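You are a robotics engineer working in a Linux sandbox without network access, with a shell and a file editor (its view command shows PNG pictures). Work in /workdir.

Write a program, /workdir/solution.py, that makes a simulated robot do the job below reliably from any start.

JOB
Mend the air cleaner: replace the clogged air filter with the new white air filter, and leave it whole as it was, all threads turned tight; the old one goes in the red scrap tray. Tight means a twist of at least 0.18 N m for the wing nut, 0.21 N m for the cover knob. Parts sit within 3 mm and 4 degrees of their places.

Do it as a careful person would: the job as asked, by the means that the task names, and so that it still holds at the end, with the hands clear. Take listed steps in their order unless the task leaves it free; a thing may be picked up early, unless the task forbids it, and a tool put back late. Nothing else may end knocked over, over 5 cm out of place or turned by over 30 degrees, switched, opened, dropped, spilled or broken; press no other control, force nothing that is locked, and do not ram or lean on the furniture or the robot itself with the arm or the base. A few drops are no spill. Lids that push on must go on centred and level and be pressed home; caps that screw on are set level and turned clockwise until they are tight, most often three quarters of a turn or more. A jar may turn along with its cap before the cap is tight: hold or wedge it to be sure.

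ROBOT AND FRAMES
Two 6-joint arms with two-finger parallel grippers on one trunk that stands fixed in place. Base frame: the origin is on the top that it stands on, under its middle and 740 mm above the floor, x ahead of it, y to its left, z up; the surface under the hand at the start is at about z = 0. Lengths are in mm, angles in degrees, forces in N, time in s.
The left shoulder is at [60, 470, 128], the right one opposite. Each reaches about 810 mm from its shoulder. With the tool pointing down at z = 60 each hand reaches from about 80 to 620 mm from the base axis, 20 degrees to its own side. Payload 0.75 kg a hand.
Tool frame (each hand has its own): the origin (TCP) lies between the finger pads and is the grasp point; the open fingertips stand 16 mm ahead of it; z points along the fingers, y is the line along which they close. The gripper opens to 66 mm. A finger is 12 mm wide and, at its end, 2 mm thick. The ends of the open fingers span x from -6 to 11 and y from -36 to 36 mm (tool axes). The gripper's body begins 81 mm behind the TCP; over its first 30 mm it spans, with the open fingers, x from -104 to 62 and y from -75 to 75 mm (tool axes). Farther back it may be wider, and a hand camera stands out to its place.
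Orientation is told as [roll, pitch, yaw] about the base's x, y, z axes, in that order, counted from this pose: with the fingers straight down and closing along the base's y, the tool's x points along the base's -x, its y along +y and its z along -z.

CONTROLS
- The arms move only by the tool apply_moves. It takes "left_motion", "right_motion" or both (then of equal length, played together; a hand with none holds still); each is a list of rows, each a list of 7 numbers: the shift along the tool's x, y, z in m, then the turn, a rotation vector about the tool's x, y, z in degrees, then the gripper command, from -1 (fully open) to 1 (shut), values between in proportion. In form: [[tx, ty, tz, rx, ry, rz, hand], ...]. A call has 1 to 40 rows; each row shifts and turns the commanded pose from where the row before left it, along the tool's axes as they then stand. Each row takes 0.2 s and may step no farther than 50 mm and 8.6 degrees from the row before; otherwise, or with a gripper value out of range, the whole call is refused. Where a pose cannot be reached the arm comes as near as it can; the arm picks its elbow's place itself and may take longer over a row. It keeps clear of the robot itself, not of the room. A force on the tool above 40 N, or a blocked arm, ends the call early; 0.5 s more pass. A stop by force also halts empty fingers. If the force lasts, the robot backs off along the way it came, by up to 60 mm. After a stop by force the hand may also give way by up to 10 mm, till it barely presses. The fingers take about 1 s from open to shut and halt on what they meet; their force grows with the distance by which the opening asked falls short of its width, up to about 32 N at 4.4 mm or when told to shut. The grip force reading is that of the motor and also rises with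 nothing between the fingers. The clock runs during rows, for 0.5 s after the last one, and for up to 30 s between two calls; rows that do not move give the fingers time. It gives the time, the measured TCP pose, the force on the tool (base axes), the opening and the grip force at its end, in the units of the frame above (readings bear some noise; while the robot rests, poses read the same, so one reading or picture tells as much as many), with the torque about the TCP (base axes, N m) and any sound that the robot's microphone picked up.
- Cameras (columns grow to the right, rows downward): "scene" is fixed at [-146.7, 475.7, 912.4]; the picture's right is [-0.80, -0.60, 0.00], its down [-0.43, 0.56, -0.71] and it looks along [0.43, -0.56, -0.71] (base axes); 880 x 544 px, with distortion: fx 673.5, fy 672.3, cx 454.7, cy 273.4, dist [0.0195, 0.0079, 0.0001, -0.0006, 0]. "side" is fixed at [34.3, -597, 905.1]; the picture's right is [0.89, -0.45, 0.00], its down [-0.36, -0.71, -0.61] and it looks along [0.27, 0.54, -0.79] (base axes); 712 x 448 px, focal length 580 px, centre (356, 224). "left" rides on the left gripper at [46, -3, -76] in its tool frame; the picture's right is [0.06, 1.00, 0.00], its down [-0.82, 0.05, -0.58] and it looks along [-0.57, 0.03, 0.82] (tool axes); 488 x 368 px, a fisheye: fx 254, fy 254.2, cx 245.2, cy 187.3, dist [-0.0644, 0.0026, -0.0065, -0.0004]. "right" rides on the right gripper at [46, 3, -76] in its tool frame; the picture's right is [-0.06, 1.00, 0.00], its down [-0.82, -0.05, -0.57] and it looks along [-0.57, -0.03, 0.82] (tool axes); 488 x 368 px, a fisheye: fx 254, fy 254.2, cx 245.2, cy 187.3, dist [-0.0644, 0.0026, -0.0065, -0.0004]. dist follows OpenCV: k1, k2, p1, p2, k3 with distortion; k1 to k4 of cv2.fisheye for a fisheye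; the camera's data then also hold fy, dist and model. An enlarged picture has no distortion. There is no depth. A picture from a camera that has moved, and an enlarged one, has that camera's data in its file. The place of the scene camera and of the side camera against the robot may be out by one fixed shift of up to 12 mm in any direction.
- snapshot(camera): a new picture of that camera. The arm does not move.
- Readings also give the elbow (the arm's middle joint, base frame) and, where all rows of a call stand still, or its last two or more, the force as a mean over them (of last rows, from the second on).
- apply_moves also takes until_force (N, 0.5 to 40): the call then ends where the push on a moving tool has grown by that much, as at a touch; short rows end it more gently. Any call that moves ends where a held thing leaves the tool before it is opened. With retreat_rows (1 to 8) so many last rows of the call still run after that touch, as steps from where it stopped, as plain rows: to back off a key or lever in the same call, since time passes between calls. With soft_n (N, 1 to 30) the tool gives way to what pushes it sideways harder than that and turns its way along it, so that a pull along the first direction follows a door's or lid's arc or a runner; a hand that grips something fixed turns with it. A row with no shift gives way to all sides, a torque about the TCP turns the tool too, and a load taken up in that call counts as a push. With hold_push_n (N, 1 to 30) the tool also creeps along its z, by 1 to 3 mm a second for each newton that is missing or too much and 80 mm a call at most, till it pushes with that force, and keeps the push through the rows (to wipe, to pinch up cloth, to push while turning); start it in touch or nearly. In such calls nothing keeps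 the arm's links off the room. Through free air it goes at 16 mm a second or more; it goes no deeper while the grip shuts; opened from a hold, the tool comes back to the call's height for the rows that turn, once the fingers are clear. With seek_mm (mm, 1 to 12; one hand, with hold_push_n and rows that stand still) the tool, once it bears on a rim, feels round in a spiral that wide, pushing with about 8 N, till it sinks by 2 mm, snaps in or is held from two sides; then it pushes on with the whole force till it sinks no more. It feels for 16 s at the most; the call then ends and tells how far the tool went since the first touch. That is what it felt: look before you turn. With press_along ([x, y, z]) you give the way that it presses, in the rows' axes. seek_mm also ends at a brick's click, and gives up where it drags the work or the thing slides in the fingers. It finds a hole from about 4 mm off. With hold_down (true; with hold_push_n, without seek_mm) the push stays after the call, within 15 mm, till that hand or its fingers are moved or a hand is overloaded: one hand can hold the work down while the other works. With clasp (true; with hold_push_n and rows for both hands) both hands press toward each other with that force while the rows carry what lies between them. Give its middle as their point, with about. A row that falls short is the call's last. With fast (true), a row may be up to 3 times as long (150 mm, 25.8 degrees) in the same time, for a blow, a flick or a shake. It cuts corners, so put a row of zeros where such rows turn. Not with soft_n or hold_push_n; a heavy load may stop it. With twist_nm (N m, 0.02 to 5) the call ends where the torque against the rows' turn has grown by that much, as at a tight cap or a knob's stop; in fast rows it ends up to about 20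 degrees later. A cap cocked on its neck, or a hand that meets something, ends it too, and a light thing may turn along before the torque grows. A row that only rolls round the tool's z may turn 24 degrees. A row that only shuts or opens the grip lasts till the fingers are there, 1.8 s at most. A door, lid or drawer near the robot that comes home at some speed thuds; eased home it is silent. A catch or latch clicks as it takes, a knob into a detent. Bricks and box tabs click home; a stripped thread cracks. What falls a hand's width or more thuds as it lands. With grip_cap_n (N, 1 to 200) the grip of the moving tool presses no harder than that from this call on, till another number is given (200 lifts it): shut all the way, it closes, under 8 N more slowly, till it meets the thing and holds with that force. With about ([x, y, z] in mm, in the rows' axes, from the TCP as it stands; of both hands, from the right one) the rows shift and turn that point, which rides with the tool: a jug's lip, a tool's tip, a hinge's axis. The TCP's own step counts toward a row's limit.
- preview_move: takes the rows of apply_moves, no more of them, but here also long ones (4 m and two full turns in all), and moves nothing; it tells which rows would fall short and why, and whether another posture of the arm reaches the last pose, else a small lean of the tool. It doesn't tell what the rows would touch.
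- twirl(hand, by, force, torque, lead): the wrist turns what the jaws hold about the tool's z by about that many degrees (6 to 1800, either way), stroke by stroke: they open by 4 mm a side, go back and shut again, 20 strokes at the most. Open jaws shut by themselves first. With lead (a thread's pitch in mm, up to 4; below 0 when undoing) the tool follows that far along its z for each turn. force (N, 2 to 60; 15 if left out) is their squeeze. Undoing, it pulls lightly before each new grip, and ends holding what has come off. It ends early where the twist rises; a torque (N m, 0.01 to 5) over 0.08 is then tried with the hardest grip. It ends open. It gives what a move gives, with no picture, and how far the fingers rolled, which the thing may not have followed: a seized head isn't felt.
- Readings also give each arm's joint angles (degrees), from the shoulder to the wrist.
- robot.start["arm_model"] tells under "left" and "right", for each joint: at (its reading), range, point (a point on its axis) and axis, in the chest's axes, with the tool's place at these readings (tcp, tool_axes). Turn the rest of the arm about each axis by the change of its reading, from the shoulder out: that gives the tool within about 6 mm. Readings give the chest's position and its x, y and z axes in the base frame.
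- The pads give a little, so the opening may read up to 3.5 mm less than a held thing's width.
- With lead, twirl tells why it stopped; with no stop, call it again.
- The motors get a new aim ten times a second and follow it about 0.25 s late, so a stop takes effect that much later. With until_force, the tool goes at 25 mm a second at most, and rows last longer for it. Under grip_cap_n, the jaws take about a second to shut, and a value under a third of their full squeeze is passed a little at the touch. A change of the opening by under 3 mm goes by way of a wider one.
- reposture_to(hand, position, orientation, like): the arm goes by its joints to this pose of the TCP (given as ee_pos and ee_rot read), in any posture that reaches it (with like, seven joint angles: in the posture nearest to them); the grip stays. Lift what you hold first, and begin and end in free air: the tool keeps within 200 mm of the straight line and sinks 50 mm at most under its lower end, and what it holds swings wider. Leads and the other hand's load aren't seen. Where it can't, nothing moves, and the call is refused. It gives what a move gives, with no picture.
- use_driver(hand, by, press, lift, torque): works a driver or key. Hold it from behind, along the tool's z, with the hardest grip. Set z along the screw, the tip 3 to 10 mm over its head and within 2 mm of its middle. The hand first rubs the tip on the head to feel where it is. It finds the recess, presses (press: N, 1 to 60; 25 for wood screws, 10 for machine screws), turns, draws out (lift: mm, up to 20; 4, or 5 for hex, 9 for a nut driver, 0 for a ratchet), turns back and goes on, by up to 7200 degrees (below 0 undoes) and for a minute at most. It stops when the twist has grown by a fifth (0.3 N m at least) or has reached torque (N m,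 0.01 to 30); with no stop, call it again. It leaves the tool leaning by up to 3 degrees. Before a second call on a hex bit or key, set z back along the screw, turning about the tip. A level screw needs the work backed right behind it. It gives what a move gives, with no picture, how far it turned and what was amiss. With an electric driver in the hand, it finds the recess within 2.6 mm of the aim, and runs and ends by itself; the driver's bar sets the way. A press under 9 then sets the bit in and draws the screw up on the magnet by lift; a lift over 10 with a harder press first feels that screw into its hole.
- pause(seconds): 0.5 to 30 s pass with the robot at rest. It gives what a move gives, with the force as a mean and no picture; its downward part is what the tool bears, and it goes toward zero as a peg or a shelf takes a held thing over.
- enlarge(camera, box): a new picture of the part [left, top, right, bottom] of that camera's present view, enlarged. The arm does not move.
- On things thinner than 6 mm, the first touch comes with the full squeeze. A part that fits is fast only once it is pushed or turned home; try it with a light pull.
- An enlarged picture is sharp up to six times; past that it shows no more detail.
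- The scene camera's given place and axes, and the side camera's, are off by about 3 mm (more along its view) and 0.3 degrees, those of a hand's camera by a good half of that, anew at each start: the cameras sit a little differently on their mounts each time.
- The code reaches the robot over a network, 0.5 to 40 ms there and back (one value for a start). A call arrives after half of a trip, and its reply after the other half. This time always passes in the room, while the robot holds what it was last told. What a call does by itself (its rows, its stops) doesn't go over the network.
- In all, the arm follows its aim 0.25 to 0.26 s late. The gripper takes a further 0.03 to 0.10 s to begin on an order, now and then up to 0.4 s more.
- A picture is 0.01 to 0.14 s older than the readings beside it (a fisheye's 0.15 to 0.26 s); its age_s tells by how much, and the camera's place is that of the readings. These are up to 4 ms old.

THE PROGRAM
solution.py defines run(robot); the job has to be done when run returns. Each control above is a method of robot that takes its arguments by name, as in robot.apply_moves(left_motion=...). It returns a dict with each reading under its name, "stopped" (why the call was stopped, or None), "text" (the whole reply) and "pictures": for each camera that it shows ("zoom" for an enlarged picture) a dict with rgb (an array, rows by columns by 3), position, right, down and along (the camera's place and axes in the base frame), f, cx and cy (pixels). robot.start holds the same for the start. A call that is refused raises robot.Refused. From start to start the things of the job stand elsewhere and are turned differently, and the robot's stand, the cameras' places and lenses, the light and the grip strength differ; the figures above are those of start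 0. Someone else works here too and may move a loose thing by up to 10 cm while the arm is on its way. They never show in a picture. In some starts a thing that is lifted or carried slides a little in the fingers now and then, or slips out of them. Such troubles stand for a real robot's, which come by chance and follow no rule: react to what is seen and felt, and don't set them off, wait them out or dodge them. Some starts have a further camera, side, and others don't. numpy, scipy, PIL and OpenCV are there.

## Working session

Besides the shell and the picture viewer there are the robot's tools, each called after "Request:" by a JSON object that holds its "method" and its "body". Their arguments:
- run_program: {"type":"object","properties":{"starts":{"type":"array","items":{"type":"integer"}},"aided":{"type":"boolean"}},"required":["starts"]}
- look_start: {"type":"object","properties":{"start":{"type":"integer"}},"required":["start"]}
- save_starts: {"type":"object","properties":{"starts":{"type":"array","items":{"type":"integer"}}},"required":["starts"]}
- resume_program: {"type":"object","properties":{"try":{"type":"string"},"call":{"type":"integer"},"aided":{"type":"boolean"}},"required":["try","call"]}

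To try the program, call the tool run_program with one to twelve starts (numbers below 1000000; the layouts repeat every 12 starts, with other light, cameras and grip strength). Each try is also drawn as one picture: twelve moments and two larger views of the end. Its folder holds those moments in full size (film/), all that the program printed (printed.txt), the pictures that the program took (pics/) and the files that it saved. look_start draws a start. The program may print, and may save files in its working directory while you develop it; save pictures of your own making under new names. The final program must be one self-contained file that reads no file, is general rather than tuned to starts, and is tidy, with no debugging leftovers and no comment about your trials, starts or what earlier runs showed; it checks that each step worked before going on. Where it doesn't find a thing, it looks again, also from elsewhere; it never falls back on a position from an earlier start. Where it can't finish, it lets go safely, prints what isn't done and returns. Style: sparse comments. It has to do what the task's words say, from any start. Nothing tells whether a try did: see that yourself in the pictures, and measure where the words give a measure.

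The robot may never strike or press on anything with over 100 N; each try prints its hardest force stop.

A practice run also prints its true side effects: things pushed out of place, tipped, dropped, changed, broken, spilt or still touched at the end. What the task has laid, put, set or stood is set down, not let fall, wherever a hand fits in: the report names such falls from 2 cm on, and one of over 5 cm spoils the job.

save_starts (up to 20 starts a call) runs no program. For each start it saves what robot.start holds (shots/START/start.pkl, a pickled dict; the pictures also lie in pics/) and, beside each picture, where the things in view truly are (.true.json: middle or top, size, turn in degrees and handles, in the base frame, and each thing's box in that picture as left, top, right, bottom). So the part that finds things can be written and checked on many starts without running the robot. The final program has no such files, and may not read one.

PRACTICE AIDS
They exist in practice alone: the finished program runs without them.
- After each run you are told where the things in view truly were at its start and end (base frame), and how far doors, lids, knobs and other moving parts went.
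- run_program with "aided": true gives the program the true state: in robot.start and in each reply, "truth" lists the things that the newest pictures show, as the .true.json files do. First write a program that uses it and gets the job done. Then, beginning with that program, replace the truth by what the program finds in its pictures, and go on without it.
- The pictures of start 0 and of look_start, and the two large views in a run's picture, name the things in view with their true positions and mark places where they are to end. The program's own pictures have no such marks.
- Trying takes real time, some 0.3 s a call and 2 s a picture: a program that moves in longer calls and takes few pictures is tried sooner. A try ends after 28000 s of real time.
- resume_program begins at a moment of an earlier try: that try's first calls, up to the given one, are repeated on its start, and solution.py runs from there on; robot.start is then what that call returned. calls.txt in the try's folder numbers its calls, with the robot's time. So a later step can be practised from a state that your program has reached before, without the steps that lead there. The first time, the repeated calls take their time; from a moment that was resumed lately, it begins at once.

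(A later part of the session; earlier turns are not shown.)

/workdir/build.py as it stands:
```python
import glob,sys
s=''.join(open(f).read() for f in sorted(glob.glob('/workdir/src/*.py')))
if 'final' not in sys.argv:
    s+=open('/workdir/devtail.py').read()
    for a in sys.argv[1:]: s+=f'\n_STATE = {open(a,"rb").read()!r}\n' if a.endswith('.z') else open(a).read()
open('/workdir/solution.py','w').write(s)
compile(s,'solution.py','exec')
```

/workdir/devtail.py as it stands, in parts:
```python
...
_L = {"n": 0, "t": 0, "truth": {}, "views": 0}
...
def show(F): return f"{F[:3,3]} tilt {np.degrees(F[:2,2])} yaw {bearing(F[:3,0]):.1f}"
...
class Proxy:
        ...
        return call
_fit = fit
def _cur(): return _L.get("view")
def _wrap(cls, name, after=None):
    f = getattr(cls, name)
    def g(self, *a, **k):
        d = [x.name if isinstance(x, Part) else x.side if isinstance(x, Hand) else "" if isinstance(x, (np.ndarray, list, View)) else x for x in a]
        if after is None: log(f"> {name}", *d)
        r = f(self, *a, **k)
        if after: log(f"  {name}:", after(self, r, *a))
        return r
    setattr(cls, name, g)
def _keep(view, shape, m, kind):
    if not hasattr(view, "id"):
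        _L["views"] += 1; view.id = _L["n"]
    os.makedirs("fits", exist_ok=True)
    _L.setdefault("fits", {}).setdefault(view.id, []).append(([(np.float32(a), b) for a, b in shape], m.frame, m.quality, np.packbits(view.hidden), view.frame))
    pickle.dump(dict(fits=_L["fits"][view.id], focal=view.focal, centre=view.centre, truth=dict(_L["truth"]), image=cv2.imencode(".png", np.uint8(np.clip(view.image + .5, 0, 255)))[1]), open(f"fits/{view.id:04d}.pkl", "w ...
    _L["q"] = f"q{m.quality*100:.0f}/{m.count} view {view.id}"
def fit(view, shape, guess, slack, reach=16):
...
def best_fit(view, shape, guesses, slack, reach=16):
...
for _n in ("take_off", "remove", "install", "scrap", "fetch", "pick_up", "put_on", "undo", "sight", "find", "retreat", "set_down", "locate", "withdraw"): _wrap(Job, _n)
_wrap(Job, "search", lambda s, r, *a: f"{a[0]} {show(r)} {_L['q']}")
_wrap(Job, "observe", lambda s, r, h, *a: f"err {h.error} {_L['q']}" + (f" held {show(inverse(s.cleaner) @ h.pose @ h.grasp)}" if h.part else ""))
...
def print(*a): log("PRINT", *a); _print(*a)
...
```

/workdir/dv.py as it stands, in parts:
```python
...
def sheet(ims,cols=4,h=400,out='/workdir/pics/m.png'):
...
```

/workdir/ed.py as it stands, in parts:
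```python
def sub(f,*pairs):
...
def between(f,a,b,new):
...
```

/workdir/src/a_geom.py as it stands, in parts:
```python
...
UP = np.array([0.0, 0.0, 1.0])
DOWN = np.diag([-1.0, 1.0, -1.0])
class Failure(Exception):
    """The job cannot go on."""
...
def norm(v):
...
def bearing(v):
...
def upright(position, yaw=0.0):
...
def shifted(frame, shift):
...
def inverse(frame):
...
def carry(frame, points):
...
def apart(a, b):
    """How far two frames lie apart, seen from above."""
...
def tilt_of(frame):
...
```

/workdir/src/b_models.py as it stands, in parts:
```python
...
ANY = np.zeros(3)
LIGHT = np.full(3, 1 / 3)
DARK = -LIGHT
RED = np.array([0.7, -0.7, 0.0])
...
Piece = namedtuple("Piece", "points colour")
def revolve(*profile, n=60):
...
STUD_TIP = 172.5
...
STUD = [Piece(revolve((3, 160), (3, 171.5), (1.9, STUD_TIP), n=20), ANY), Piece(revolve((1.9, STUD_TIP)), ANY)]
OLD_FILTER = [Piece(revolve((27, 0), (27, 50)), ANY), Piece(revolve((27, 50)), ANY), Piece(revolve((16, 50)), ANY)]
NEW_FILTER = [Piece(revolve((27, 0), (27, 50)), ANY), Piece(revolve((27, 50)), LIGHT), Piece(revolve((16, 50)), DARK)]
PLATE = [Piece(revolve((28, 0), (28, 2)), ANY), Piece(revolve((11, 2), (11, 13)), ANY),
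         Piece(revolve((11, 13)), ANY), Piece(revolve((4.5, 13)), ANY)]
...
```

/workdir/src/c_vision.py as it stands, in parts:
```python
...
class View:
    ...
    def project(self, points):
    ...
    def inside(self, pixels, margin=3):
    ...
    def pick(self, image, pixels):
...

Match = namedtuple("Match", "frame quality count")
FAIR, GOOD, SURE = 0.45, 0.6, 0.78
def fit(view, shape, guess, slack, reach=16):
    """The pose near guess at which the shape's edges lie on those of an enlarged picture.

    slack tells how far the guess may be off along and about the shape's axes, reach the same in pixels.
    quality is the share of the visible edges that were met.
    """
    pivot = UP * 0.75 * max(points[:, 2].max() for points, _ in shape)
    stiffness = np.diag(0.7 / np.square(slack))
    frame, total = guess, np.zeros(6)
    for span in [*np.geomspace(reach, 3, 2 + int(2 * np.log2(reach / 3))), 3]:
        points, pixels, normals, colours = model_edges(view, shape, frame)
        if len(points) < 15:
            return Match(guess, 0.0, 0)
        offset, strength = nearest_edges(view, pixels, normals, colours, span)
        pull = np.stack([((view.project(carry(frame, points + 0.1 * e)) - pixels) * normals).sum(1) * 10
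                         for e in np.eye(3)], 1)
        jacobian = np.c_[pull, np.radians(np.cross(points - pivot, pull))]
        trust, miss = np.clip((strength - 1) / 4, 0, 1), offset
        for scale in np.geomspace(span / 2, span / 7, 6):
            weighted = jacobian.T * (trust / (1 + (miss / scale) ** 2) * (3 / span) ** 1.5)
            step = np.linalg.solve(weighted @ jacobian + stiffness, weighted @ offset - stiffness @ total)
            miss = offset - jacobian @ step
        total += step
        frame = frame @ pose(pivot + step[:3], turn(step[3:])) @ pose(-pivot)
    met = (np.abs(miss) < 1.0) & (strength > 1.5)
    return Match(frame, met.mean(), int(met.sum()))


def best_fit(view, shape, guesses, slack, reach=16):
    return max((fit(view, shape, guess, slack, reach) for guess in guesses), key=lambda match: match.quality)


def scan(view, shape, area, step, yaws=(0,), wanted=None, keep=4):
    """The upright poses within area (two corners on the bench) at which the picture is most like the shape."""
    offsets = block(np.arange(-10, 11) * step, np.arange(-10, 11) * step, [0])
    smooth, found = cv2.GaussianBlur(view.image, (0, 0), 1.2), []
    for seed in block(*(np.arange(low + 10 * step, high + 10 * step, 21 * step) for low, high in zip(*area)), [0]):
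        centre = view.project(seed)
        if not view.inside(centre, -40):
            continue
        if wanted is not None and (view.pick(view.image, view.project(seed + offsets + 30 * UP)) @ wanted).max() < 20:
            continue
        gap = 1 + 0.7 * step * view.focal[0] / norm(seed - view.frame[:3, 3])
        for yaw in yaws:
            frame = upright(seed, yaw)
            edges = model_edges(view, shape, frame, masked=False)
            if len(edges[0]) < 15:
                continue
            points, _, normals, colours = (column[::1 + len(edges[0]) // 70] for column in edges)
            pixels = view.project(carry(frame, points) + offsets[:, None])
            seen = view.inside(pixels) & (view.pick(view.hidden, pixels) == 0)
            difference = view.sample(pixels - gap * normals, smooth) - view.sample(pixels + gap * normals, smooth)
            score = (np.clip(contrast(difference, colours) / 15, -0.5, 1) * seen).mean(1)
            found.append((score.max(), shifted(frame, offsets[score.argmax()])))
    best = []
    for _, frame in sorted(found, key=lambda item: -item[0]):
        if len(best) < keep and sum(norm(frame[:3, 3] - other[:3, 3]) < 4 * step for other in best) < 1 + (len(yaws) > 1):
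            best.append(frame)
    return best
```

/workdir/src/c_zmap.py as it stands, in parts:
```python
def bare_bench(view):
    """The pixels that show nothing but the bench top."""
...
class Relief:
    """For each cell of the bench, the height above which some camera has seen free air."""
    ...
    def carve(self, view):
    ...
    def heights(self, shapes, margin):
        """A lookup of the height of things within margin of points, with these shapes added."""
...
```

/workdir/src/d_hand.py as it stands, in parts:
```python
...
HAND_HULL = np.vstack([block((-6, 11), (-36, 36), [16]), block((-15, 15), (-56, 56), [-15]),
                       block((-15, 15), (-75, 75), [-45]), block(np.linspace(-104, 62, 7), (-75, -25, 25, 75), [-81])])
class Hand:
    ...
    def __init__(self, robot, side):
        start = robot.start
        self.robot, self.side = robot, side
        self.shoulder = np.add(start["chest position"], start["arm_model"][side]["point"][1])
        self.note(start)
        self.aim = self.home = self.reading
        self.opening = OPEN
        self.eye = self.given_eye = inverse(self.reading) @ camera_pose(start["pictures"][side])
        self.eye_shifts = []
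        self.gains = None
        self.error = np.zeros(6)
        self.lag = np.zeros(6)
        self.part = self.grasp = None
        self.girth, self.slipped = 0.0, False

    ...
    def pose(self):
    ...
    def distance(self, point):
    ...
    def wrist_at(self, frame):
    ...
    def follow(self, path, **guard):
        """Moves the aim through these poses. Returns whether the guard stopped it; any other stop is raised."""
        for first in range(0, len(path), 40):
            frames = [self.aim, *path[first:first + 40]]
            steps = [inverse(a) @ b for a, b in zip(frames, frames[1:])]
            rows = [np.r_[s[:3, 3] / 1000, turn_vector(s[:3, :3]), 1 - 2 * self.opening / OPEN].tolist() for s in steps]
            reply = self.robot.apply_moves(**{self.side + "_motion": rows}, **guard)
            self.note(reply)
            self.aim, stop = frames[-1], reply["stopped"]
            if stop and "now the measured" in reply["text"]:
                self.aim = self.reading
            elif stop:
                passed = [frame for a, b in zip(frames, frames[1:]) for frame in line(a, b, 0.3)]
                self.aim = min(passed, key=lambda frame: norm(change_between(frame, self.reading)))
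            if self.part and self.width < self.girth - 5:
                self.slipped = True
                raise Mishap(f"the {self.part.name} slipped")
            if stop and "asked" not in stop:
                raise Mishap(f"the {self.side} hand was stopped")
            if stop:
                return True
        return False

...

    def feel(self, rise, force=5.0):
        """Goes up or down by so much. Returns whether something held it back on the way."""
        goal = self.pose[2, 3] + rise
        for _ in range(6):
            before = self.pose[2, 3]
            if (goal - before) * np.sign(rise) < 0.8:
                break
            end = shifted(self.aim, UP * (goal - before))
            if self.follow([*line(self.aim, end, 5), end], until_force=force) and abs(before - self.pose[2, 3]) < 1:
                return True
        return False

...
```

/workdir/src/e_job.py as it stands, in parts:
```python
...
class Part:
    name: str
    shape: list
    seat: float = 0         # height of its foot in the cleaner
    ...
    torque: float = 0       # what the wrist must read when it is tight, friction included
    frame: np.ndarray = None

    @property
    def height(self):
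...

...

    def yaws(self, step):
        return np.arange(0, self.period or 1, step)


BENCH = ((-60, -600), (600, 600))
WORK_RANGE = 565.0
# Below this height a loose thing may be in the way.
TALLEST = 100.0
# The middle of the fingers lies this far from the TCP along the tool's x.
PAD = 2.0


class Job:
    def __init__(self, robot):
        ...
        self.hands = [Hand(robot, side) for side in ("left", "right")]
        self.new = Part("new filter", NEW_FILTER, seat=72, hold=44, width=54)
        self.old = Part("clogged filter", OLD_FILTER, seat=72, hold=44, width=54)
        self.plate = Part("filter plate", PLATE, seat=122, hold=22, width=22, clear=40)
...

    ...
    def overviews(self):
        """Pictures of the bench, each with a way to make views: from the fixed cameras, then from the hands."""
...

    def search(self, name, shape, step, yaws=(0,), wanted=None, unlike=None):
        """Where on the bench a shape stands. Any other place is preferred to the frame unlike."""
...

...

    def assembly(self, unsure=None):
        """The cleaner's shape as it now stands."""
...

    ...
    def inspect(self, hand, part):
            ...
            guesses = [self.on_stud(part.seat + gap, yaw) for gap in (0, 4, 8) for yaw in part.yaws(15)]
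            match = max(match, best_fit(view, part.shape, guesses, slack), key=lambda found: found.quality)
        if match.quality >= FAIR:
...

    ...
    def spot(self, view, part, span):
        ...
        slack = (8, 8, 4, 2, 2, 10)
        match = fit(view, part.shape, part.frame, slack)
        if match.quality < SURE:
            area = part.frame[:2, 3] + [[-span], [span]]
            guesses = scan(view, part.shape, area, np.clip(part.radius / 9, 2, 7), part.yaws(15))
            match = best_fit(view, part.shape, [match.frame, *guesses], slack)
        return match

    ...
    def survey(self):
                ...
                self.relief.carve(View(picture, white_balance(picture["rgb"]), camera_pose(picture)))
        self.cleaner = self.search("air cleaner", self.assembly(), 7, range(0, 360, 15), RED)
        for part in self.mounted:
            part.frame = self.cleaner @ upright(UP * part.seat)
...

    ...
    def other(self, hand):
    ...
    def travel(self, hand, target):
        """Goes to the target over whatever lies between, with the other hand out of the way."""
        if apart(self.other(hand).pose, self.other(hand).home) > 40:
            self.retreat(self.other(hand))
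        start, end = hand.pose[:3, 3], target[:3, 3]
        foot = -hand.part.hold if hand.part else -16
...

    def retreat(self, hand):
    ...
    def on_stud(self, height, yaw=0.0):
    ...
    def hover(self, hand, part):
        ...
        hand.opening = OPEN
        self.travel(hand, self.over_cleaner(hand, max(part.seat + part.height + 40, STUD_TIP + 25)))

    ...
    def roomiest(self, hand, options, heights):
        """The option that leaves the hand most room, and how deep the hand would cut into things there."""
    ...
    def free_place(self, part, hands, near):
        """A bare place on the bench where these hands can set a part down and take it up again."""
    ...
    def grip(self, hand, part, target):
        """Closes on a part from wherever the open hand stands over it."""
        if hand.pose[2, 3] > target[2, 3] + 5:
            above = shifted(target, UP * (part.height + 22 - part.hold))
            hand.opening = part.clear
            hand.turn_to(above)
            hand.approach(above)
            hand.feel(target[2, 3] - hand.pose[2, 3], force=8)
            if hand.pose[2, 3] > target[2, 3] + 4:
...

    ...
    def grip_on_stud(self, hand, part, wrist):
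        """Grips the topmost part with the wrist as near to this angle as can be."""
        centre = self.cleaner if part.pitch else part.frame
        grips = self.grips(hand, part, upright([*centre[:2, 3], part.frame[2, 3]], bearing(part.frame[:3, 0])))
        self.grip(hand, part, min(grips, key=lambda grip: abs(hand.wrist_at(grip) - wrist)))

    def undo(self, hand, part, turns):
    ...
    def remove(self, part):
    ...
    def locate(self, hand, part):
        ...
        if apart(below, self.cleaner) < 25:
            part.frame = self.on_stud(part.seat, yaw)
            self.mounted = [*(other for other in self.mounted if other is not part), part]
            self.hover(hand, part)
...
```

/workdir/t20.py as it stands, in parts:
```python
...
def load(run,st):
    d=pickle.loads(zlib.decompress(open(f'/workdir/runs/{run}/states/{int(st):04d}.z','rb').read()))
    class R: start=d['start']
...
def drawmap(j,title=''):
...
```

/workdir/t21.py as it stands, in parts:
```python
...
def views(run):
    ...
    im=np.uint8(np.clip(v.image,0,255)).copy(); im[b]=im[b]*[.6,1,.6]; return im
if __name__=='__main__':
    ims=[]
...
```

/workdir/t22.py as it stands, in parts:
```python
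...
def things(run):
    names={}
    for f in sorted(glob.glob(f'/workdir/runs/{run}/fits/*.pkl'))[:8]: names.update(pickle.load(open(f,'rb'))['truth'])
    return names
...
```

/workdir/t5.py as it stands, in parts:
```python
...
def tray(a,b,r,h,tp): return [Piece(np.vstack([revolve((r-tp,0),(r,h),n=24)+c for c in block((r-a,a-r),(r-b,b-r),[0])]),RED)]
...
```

View /workdir/pics/m.png

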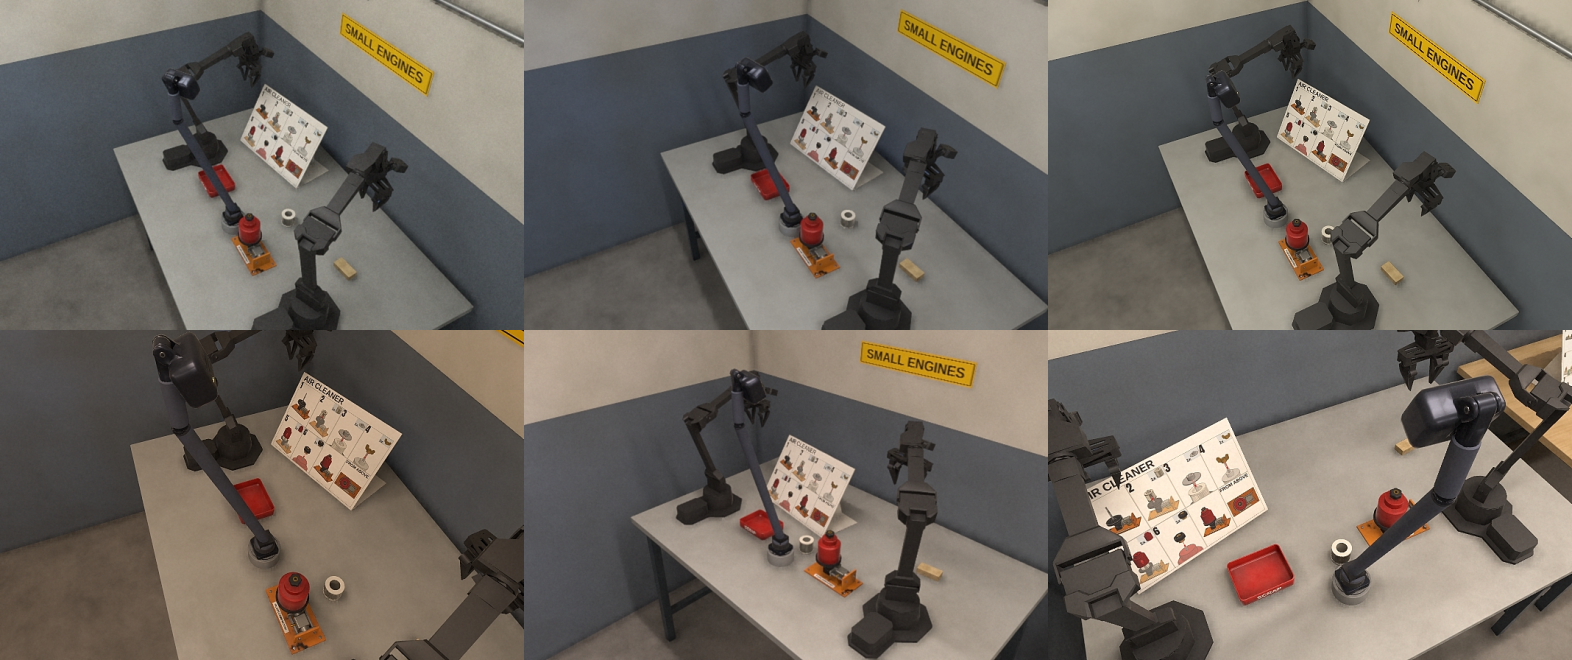

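```bash
cd /workdir && cp -r src src_017 && python3 - <<'E'
from ed import *
between('src/b_models.py','OLD_FILTER = [','PLATE = [','''FILTER_BODY = [Piece(revolve((27, 0), (27, 2)), ANY), Piece(revolve((25, 3), (25, 47)), None)]
OLD_FILTER = FILTER_BODY + [Piece(revolve((27, 48), (27, 50)), ANY), Piece(revolve((15.3, 50)), ANY)]
NEW_FILTER = FILTER_BODY + [Piece(revolve((27, 48), (27, 50)), LIGHT), Piece(revolve((15.3, 50)), DARK)]
''')
sub('src/c_vision.py','"frame quality count")','"frame quality")','Match(guess, 0.0, 0)','Match(guess, 0.0)',
'''    met = (np.abs(miss) < 1.0) & (strength > 1.5)
    return Match(frame, met.mean(), int(met.sum()))
''','''    return Match(frame, np.mean((np.abs(miss) < 1.0) & (strength > 1.5)))


def best(matches):
    return max(matches, key=lambda match: match.quality)
''',
'''    return max((fit(view, shape, guess, slack, reach) for guess in guesses), key=lambda match: match.quality)''',
'''    return best(fit(view, shape, guess, slack, reach) for guess in guesses)''',
'''    best = []
    for _, frame in sorted(found, key=lambda item: -item[0]):
        if len(best) < keep and sum(norm(frame[:3, 3] - other[:3, 3]) < 4 * step for other in best) < 1 + (len(yaws) > 1):
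            best.append(frame)
    return best
''','''    kept = []
    for _, frame in sorted(found, key=lambda item: -item[0]):
        if sum(apart(frame, other) < 4 * step for other in kept) < min(len(yaws), 2):
            kept.append(frame)
    return kept[:keep]
''')
sub('src/d_hand.py','''        self.aim = self.home = self.reading
''','''        self.aim = self.reading
        self.home = pose(self.shoulder * [1, 1, 0] + [240, 0, 330], DOWN)
''',
'''    def feel(self, rise, force=5.0):
        """Goes up or down by so much. Returns whether something held it back on the way."""''',
'''    def feel(self, rise, force=5.0, way=UP):
        """Goes up or down by so much. Returns whether something held it back on the way."""''',
'shifted(self.aim, UP * (goal - before))','shifted(self.aim, way / way[2] * (goal - before))')
sub('src/e_job.py','''    frame: np.ndarray = None

''','''    white: bool = None      # tells the two filters apart
    frame: np.ndarray = None

''',
'''        return np.arange(0, self.period or 1, step)
''','''        return np.arange(0, self.period or 1, step)

    def match(self, view, guess, slack, reach=16):
        match = fit(view, self.shape, guess, slack, reach)
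        if self.white is not None:
            top = view.pick(view.image, view.project(carry(match.frame, revolve((21, self.height)))))
            if self.white != (np.median(top) > 0.73 * np.percentile(view.image[::4, ::4], 75)):
                return Match(guess, 0.0)
        return match
''',
'NEW_FILTER, seat=72, hold=44, width=54)','NEW_FILTER, seat=72, hold=44, width=54, white=True)',
'OLD_FILTER, seat=72, hold=44, width=54)','OLD_FILTER, seat=72, hold=44, width=54, white=False)',
'''            match = max(match, best_fit(view, part.shape, guesses, slack), key=lambda found: found.quality)''',
'''            match = best([match, best_fit(view, part.shape, guesses, slack)])''',
'''        match = fit(view, part.shape, part.frame, slack)
        if match.quality < SURE:
            area''','''        match = part.match(view, part.frame, slack)
        if match.quality < SURE:
            area''',
'''            match = best_fit(view, part.shape, [match.frame, *guesses], slack)
        return match''','''            match = best(part.match(view, guess, slack) for guess in [match.frame, *guesses])
        return match''',
'''        self.cleaner = self.search("air cleaner", self.assembly(), 7, range(0, 360, 15), RED)
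''','''        self.cleaner = self.search(Part("air cleaner", self.assembly(), period=360), 7, RED)
''',
'''        """Goes to the target over whatever lies between, with the other hand out of the way."""
        if apart(self.other(hand).pose, self.other(hand).home) > 40:
            self.retreat(self.other(hand))
''','''        """Goes to the target over whatever lies between, with the other hand out of the way."""
        if target is not hand.home and apart(self.other(hand).pose, self.other(hand).home) > 40:
            self.retreat(self.other(hand))
''',
'''max(part.seat + part.height + 40, STUD_TIP + 25)''','''max(part.frame[2, 3] + part.height + 40, STUD_TIP + 25)''',
'''            above = shifted(target, UP * (part.height + 22 - part.hold))
''','''            above = target @ pose(-UP * (part.height + 22 - part.hold))
''',
'''hand.feel(target[2, 3] - hand.pose[2, 3], force=8)''','''hand.feel(target[2, 3] - hand.pose[2, 3], force=8, way=target[:3, 2])''',
'''        centre = self.cleaner if part.pitch else part.frame
        grips = self.grips(hand, part, upright([*centre[:2, 3], part.frame[2, 3]], bearing(part.frame[:3, 0])))
        self.grip(hand, part, min(grips, key=lambda grip: abs(hand.wrist_at(grip) - wrist)))
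''','''        frame = part.frame
        if tilt_of(frame) < 6:
            centre = self.cleaner[:3, 3] if part.pitch else carry(frame, UP * part.hold)
            frame = upright([*centre[:2], frame[2, 3]], bearing(frame[:3, 0]))
        grips = self.grips(hand, part, frame)
        self.grip(hand, part, min(grips, key=lambda grip: abs(hand.wrist_at(grip) - wrist)))
''',
'''            part.frame = self.on_stud(part.seat, yaw)
            self.mounted''','''            part.frame = self.on_stud(part.seat + 10, yaw)
            self.mounted''')
between('src/e_job.py','    def search(self, name','    def assembly(','''    def search(self, part, step, wanted=None):
        """Where on the bench a part stands. Any other place is preferred to the one where it was missed."""
        corners = np.vstack([points for points, _ in part.shape])
        slack, found = (10, 10, 3, 0.5, 0.5, 8), []
        for camera, picture, make_view in self.overviews():
            view = make_view(picture)
            guesses = scan(view, part.shape, BENCH, step, part.yaws(15), wanted, 6)
            matches = [part.match(view, guess, slack, 8) for guess in guesses]
            for rank in np.argsort([0.04 * rank - match.quality for rank, match in enumerate(matches)])[:3]:
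                guess = matches[rank].frame
                pixels = view.project(carry(guess, corners))
                middle, half = (pixels.min(0) + pixels.max(0)) / 2, np.ptp(pixels, axis=0).max() * 0.6 + 35
                box = np.clip([middle - half, middle + half], 0, view.size).astype(int).ravel().tolist()
                zoom = make_view(self.robot.enlarge(camera=camera, box=box)["pictures"]["zoom"])
                match = part.match(zoom, guess, slack, 4 * zoom.focal[0] / view.focal[0])
                if match.quality > FAIR:
                    found.append(upright(match.frame[:3, 3] * [1, 1, 0], bearing(match.frame[:3, 0])))
                    if part.frame is None or apart(found[-1], part.frame) > 25:
                        return found[-1]
        if found:
            return found[0]
        raise Failure(f"the {part.name} was not found")

    def find(self, part):
        part.frame = self.search(part, np.clip(part.radius / 8, 2.5, 9), RED if part in (self.tray, self.cover) else None)

''')
sub('devtail.py','q{m.quality*100:.0f}/{m.count} view','q{m.quality*100:.0f} view','f"{a[0]} {show(r)}','f"{a[0].name} {show(r)}','    setattr(cls, name, g)','    g.__name__ = name; setattr(cls, name, g)',
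'_fit = fit\n','_fit = fit\n_best = best\ndef best(ms):\n    ms = list(ms); m = _best(ms); _L["q"] = f"q{m.quality*100:.0f} view {_L[\'n\']} (best of {len(ms)})"; return m\n')
E
python3 build.py && grep -n "\.count" src/*.py
```

```text
(no output)
```

```bash
cd /workdir && cat > t26.py <<'E'
from t20 import *
from t21 import views
import os,dv
from multiprocessing import Pool
cv2.setNumThreads(1)
def clearance(j,hand,part,place,L):
    """least true gap between the hand's hull and the leaflet"""
    if not L: return 999
    g=j.roomiest(hand,j.grips(hand,part,upright(place)),j.heights(10))[0]
    loc=carry(inverse(upright([*L['centre'][:2],0],L['yaw']))@g,HAND_HULL)
    pts=np.array([(x,s*96*(1-z/265),z) for x in range(-210,211,10) for z in range(0,266,10) for s in(-1,1)])
    return int(norm(loc[:,None]-pts).min())
def one(a):
    run,side=a
    st=sorted(os.listdir(f'runs/{run}/states'))[0][:4]; j=load(run,st)
    T={}
    for f in sorted(glob.glob(f'/workdir/runs/{run}/fits/*.pkl'))[:8]: T.update(pickle.load(open(f,'rb'))['truth'])
    j.relief=Relief(); V=views(run)
    for k,v in enumerate(V):
        if side or k!=1: j.relief.carve(v)
    out=f'{run} side {side}: '; h=j.worker; o=j.other(h)
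    def put(part,hands,near):
        nonlocal out
        try: p=j.free_place(part,hands,near)
        except Failure: out+=' FAIL'; return
        room=max(m for m in range(-10,70,10) if m<0 or j.heights(part.radius+m)(p)==0)
        cut=max(j.roomiest(x,j.grips(x,part,upright(p)),j.heights(10))[1] for x in hands)
        out+=f' {"R" if len(hands)>1 else ""}({p[0]:.0f},{p[1]:.0f})m{room},c{cut:.0f},L{min(clearance(j,x,part,p,T.get("leaflet")) for x in hands)}'; part.frame=upright(p)
    for part in (j.knob,j.cover,j.nut,j.plate):
        j.mounted.remove(part); h.part=part; put(part,[h],j.cleaner[:3,3]); h.part=None
    j.mounted.remove(j.old); h.part=j.old
    if h.distance(j.tray.frame[:3,3])>WORK_RANGE: put(j.old,[o,h],j.cleaner[:3,3]*[1,0,0])
    h.part=None; j.old.frame=j.tray.frame
    if h.distance(j.new.frame[:3,3])>WORK_RANGE: o.part=j.new; put(j.new,[h,o],j.new.frame[:3,3]*[1,0,0]); o.part=None
    return out,drawmap(j,f'{run} {side}')[0]
if __name__=='__main__':
    runs=['016_start0']+[f'017_start{k}' for k in range(1,12)]
    with Pool() as P: R=P.map(one,[(r,s) for r in runs for s in (1,0)])
    print('\n'.join(r[0] for r in R)); sheet([r[1] for r in R[1::2]],3,320)
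E
time python3 t26.py
```

```text
016_start0 side 1:  (100,-230)m60,c0,L999 (400,-310)m40,c0,L999 (370,-480)m60,c0,L999 (280,-490)m40,c0,L999 R(220,-60)m40,c0,L999
016_start0 side 0:  (100,-230)m60,c0,L999 (400,-310)m40,c0,L999 (330,-500)m60,c0,L999 (150,-150)m40,c0,L999 R(220,-60)m40,c0,L999
017_start1 side 1:  (280,-210)m40,c0,L212 (310,-110)m40,c0,L110 (250,-290)m40,c0,L331 (340,20)m50,c0,L3 R(200,70)m20,c0,L32 R(260,10)m10,c0,L24
017_start1 side 0:  (290,-190)m40,c0,L191 (310,-70)m40,c0,L72 (260,-270)m40,c0,L310 (270,-360)m40,c0,L365 R(320,30)m20,c0,L34 R(320,30)m20,c0,L34
017_start2 side 1:  (180,-210)m40,c0,L220 (130,20)m40,c0,L137 (260,-200)m40,c0,L193 (300,-120)m40,c0,L87 R(220,60)m20,c0,L69
017_start2 side 0:  (180,-210)m40,c0,L214 (130,20)m40,c0,L137 (260,-190)m40,c0,L183 (300,-110)m40,c0,L78 R(220,60)m20,c0,L69
017_start3 side 1:  (390,150)m40,c0,L58 (440,60)m40,c0,L109 (370,210)m20,c0,L70 (280,440)m40,c0,L77
017_start3 side 0:  (410,150)m40,c0,L41 (280,450)m40,c0,L98 (450,70)m50,c0,L77 (300,-30)m20,c0,L234
017_start4 side 1:  (110,-250)m60,c0,L999 (150,-160)m40,c0,L999 (350,-500)m60,c0,L999 (390,-420)m40,c0,L999 R(180,-20)m20,c0,L999
017_start4 side 0:  (110,-250)m60,c0,L999 (150,-160)m40,c0,L999 (380,-490)m60,c0,L999 (280,-500)m40,c0,L999 R(180,-20)m20,c0,L999
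017_start5 side 1:  (230,-300)m60,c0,L266 (160,-60)m40,c0,L135 (270,-200)m50,c0,L182 (270,-110)m40,c0,L67 R(170,60)m40,c0,L74
017_start5 side 0:  (230,-300)m60,c0,L266 (160,-60)m40,c0,L135 (270,-200)m50,c0,L182 (270,-110)m40,c0,L67 R(170,60)m40,c0,L74
017_start6 side 1:  (120,110)m60,c0,L248 (220,180)m40,c0,L191 (100,250)m60,c0,L261 (320,180)m20,c0,L48
017_start6 side 0:  (120,120)m60,c0,L246 (220,180)m40,c0,L191 (130,70)m10,c48,L295 (100,210)m40,c0,L267
017_start7 side 1:  (420,50)m60,c0,L110 (130,110)m40,c0,L343 (360,190)m60,c0,L73 (440,140)m40,c0,L40
017_start7 side 0:  (420,50)m60,c0,L110 (130,110)m40,c0,L343 (360,190)m60,c0,L73 (440,140)m40,c0,L40
017_start8 side 1:  (210,-270)m50,c0,L119 (250,-180)m40,c0,L40 (370,-300)m50,c0,L180 (380,-210)m40,c0,L56 R(130,50)m0,c250,L5
017_start8 side 0:  (210,-260)m50,c0,L109 (270,-180)m40,c0,L31 (400,-320)m50,c0,L199 (250,-340)m40,c0,L185 R(130,50)m0,c250,L5
017_start9 side 1:  (260,-220)m60,c0,L225 (240,-320)m40,c0,L326 (260,-90)m60,c0,L124 (330,-160)m40,c0,L141 R(210,30)m50,c0,L49
017_start9 side 0:  (260,-220)m60,c0,L225 (240,-320)m40,c0,L326 (270,-90)m60,c0,L124 (340,-170)m40,c0,L151 R(210,20)m40,c0,L55
017_start10 side 1:  (100,110)m60,c2,L280 (170,180)m40,c0,L229 (420,60)m60,c0,L70 (370,110)m20,c0,L24
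017_start10 side 0:  (120,150)m60,c0,L253 (390,100)m40,c0,L66 (150,210)m20,c0,L253 (160,100)m10,c0,L227
017_start11 side 1:  (100,-160)m60,c0,L999 (140,-250)m40,c0,L999 (420,-170)m60,c0,L999 (270,-290)m40,c0,L999 R(190,60)m40,c0,L999 R(190,60)m40,c0,L999
017_start11 side 0:  (400,-190)m50,c0,L999 (130,-170)m40,c0,L999 (340,-300)m60,c0,L999 (190,60)m40,c0,L999 R(110,40)m20,c0,L999 R(110,80)m20,c0,L999
real	0m6.656s
user	0m12.090s
sys	0m0.344s
```

View /workdir/pics/m.png

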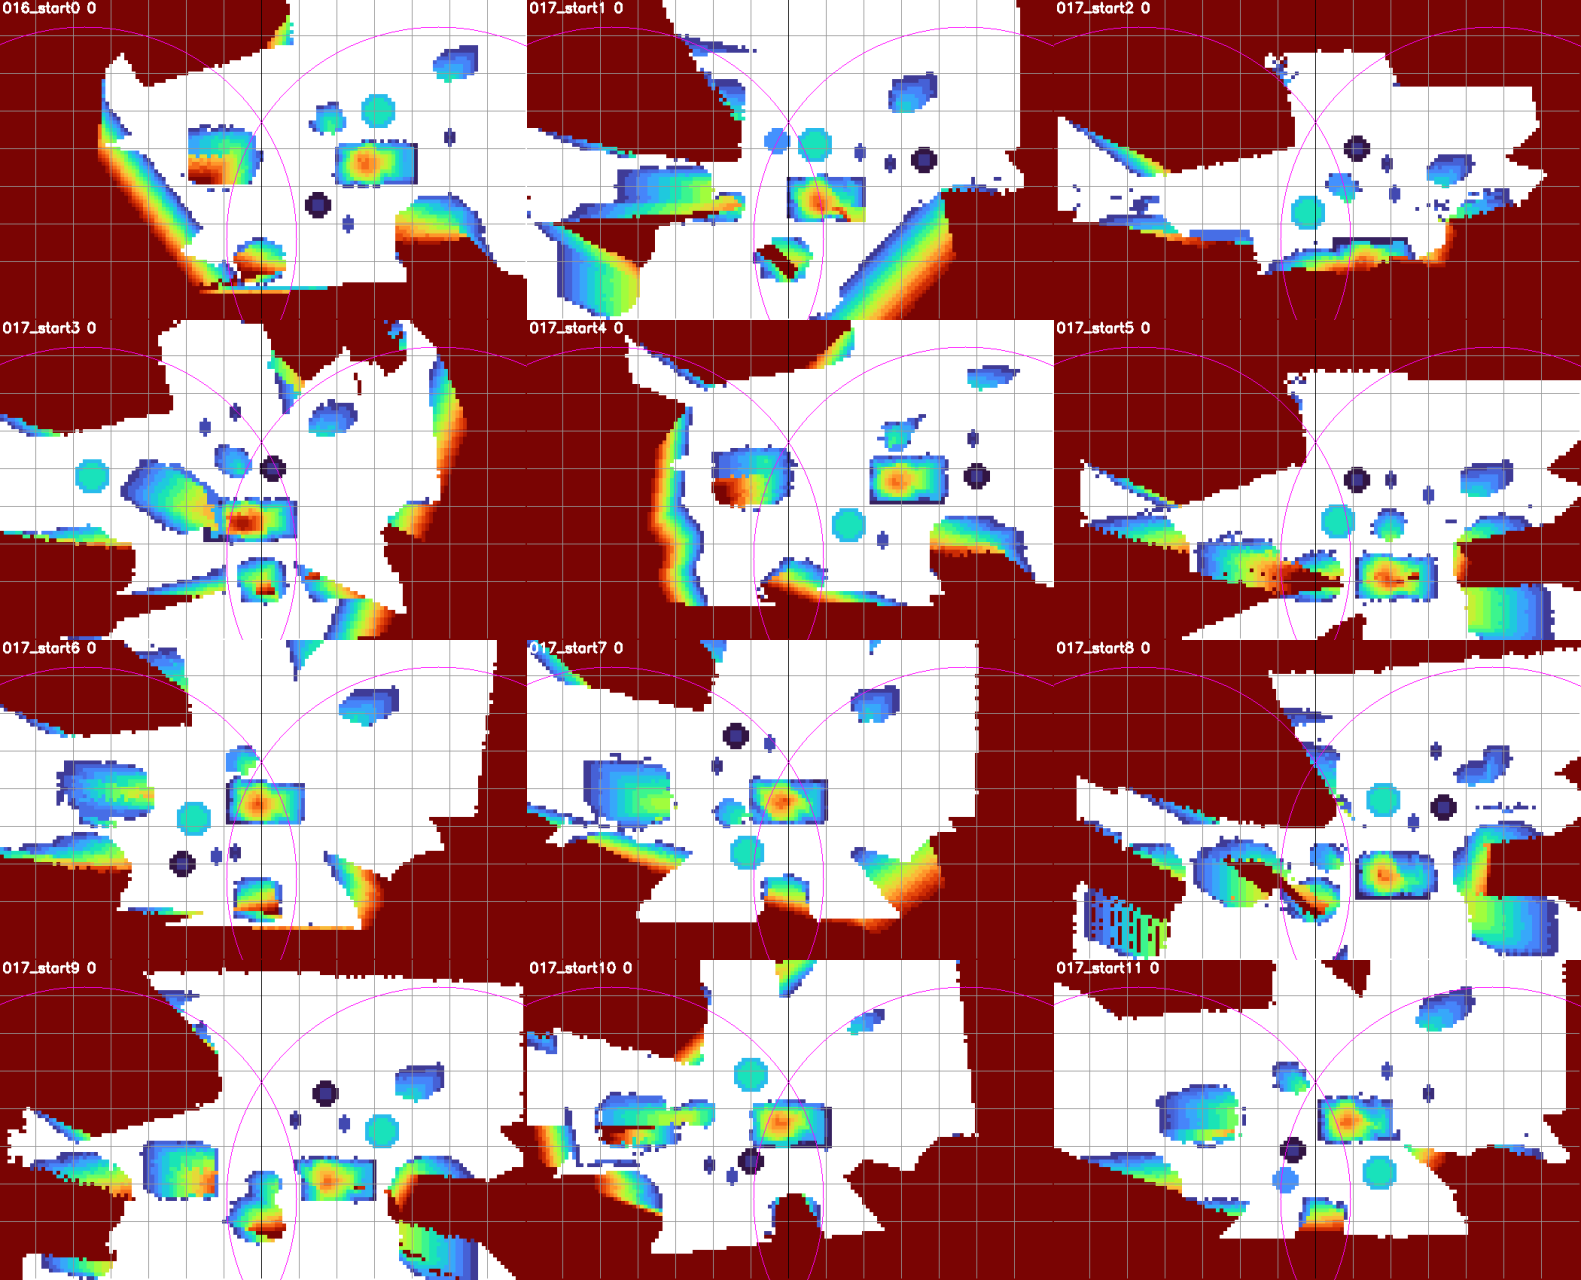

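```bash
cd /workdir && cat > t27.py <<'E'
import t26,dv
from t26 import *
def carve(self, view):
    if not hasattr(self,'blocked'): self.blocked=np.zeros((18,*self.top.shape),int); self.free=np.zeros((18,*self.top.shape),bool)
    bare = bare_bench(view) & (view.hidden == 0)
    for k,z in enumerate(range(0, 270, 15)):
        pixels = view.project(self.cells + z * UP)
        ins=view.inside(pixels)
        self.free[k] |= ins & view.pick(bare, pixels); self.blocked[k]+=ins&~view.pick(bare,pixels)&(view.pick(view.hidden,pixels)==0)
    Z=np.arange(0,270,15)[:,None,None]
    low=np.where(self.free,Z,270).min(0)
    solid=~self.free&(self.blocked>=N)
    self.top=np.float64(np.maximum(low,np.where(solid,Z+15,0).max(0)))
Relief.carve=carve
N=int(sys.argv[1])
if __name__=='__main__':
    runs=['016_start0']+[f'017_start{k}' for k in range(1,12)]
    with Pool() as P: R=P.map(one,[(r,s) for r in runs for s in (1,0)])
    print('\n'.join(r[0] for r in R)); sheet([r[1] for r in R[0::2]],3,320)
E
python3 t27.py 3
```

```text
016_start0 side 1:  (450,-170)m10,c0,L999 (430,-80)m20,c0,L999 (120,-250)m20,c303,L999 (480,-230)m10,c0,L999 R(160,30)m0,c280,L999
016_start0 side 0:  (280,-480)m40,c0,L999 (470,-90)m40,c0,L999 (480,-210)m40,c2,L999 (350,-500)m20,c0,L999 R(160,10)m10,c330,L999
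017_start1 side 1:  (470,-490)m60,c0,L522 (290,-200)m20,c0,L243 (420,-500)m10,c0,L532 (340,-490)m10,c60,L512 FAIL FAIL
017_start1 side 0:  (270,-240)m40,c0,L244 (270,-340)m40,c0,L343 (410,-470)m60,c0,L502 (360,-190)m50,c0,L185 FAIL FAIL
017_start2 side 1:  (280,-490)m40,c0,L482 (360,-420)m40,c0,L397 (430,-490)m30,c0,L483 (450,-430)m10,c0,L382 FAIL
017_start2 side 0:  (270,-190)m60,c0,L183 (340,-260)m40,c0,L209 (340,-400)m30,c0,L391 (340,-160)m20,c0,L140 R(100,30)m0,c280,L185
017_start3 side 1:  (250,30)m0,c364,L190 FAIL FAIL (310,-10)m0,c286,L226
017_start3 side 0:  (290,410)m30,c0,L79 (370,190)m20,c0,L111 (320,370)m10,c0,L88 (280,480)m20,c0,L91
017_start4 side 1:  (450,-360)m20,c0,L999 (420,-430)m10,c0,L999 (380,-370)m0,c315,L999 (480,-210)m30,c60,L999 R(110,70)m40,c50,L999
017_start4 side 0:  (300,-500)m50,c0,L999 (440,-100)m60,c0,L999 (300,-450)m0,c180,L999 (380,-460)m20,c49,L999 R(130,80)m20,c60,L999
017_start5 side 1:  (380,-500)m50,c0,L476 (460,-470)m20,c0,L473 (350,-440)m10,c60,L416 (360,-380)m10,c30,L348 FAIL
017_start5 side 0:  (280,-230)m60,c0,L212 (340,-310)m40,c0,L256 (370,-450)m30,c0,L426 (390,-200)m40,c0,L135 R(120,20)m10,c271,L156
017_start6 side 1:  (110,-80)m40,c49,L336 (120,-10)m10,c54,L344 (160,-70)m0,c174,L327 FAIL
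017_start6 side 0:  (130,10)m20,c379,L312 (100,70)m0,c159,L356 FAIL (120,-40)m0,c332,L341
017_start7 side 1:  FAIL FAIL FAIL FAIL
017_start7 side 0:  (430,490)m20,c0,L73 (390,250)m20,c0,L90 (410,390)m10,c30,L50 (430,330)m10,c2,L48
017_start8 side 1:  (400,-490)m10,c60,L362 (480,-480)m20,c0,L399 FAIL (170,-250)m0,c332,L150 FAIL
017_start8 side 0:  (260,-310)m40,c0,L151 (360,-270)m40,c0,L134 (460,-410)m40,c0,L293 (470,-310)m40,c0,L204 FAIL
017_start9 side 1:  (260,-130)m60,c0,L149 (250,-230)m40,c0,L240 (240,-60)m30,c0,L95 (190,-10)m20,c0,L88 R(270,20)m20,c0,L40
017_start9 side 0:  (260,-220)m60,c0,L225 (300,-130)m40,c0,L130 (420,-260)m60,c0,L293 (280,-500)m40,c0,L529 R(170,20)m0,c215,L133
017_start10 side 1:  (120,-10)m20,c319,L316 (370,220)m0,c249,L41 FAIL FAIL
017_start10 side 0:  (370,480)m10,c30,L60 (370,290)m10,c39,L56 (460,150)m10,c405,L2 (340,180)m0,c414,L29
017_start11 side 1:  (410,-460)m60,c0,L999 (310,-470)m40,c0,L999 (480,-450)m30,c0,L999 (450,-400)m10,c2,L999 R(110,-80)m10,c60,L999 R(180,-20)m0,c280,L999
017_start11 side 0:  (370,-350)m60,c0,L999 (320,-440)m40,c0,L999 (470,-490)m60,c0,L999 (440,-370)m20,c2,L999 R(120,-20)m0,c318,L999 R(120,-40)m20,c346,L999
```

View /workdir/pics/m.png

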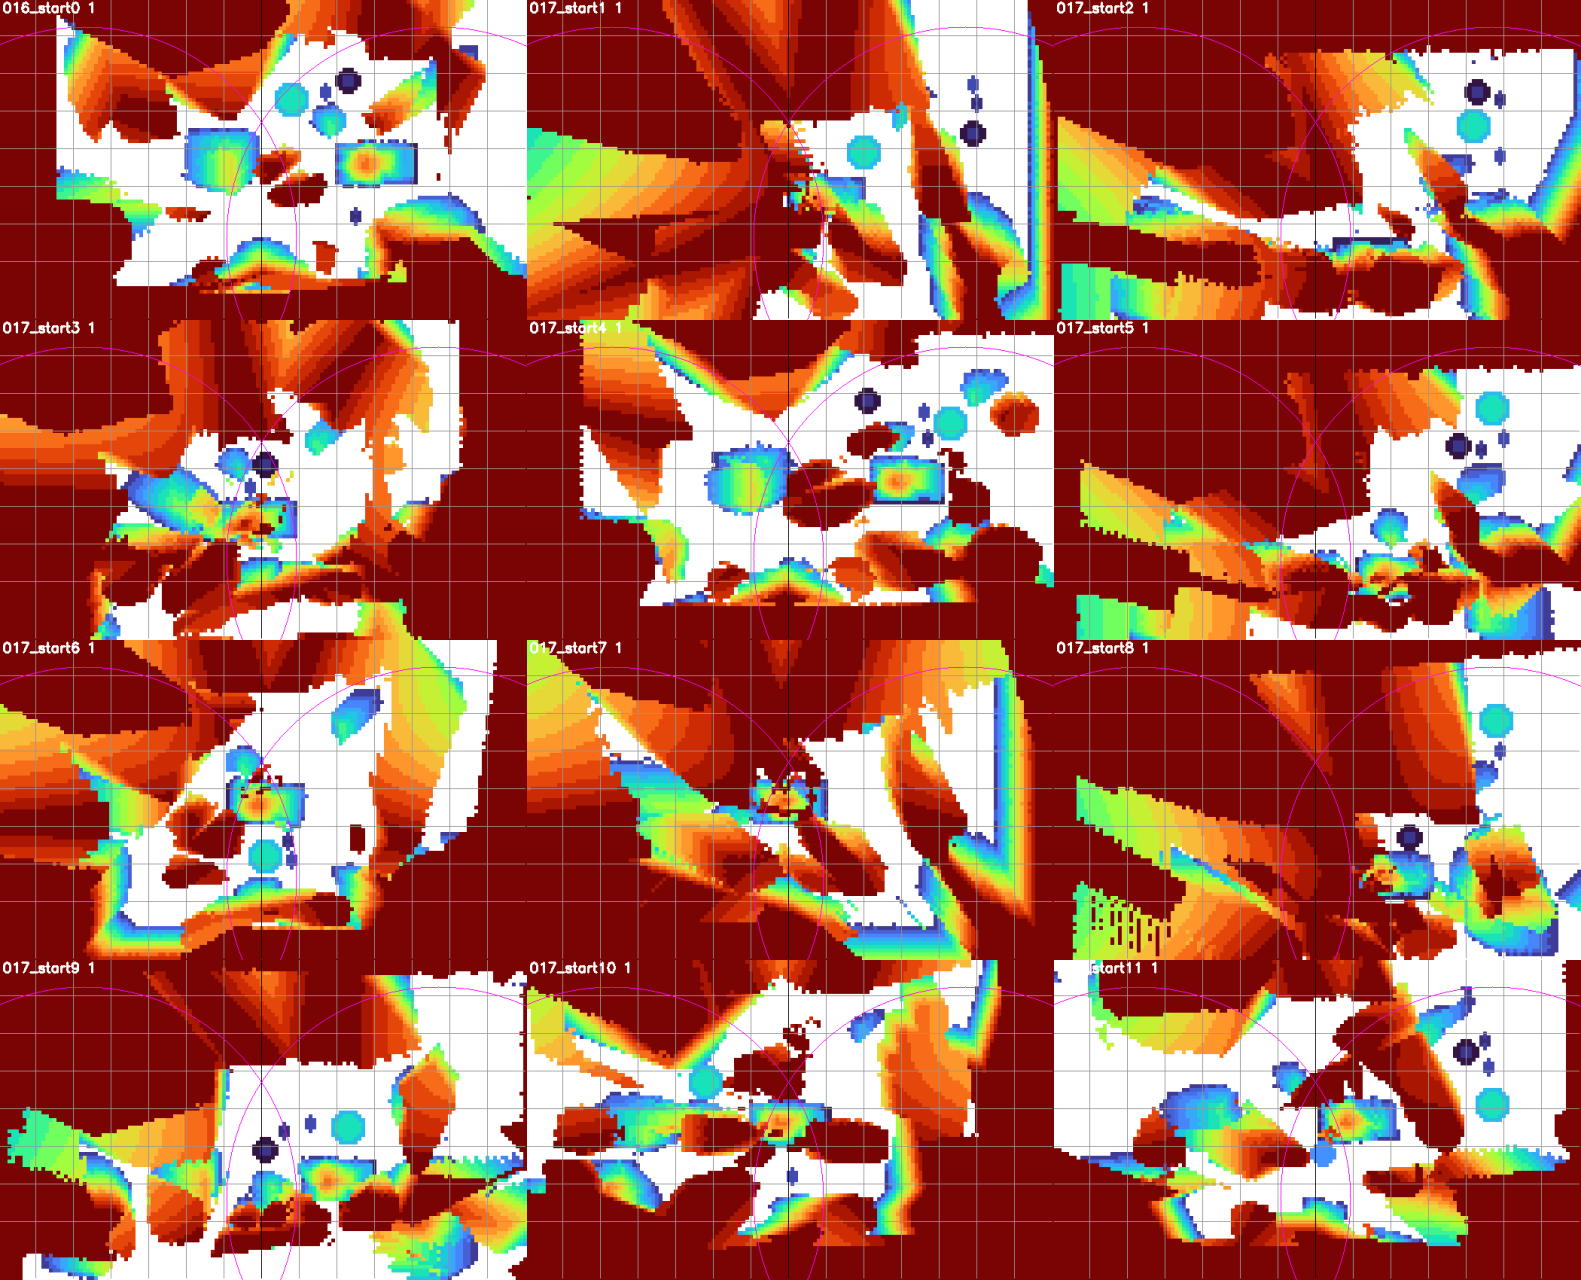

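```bash
cd /workdir && cat > t28.py <<'E'
from t26 import *
from t21 import mark
ims=[]
run='017_start1'; j=load(run,25); V=views(run)
for sel in ([0],[1],[2],[3],[4],[0,1,2,3,4]):
    j.relief=Relief()
    for k in sel: j.relief.carve(V[k])
    im,P=drawmap(j,str(sel))
    c=carry(upright([396,327,0],-99),[(-210,-96,0),(210,-96,0),(210,96,0),(-210,96,0)])
    cv2.polylines(im,[np.array([P(*p[:2]) for p in c])],True,(0,0,0),1); ims.append(im)
sheet(ims,3,320)
E
python3 t28.py
```

```text
(no output)
```

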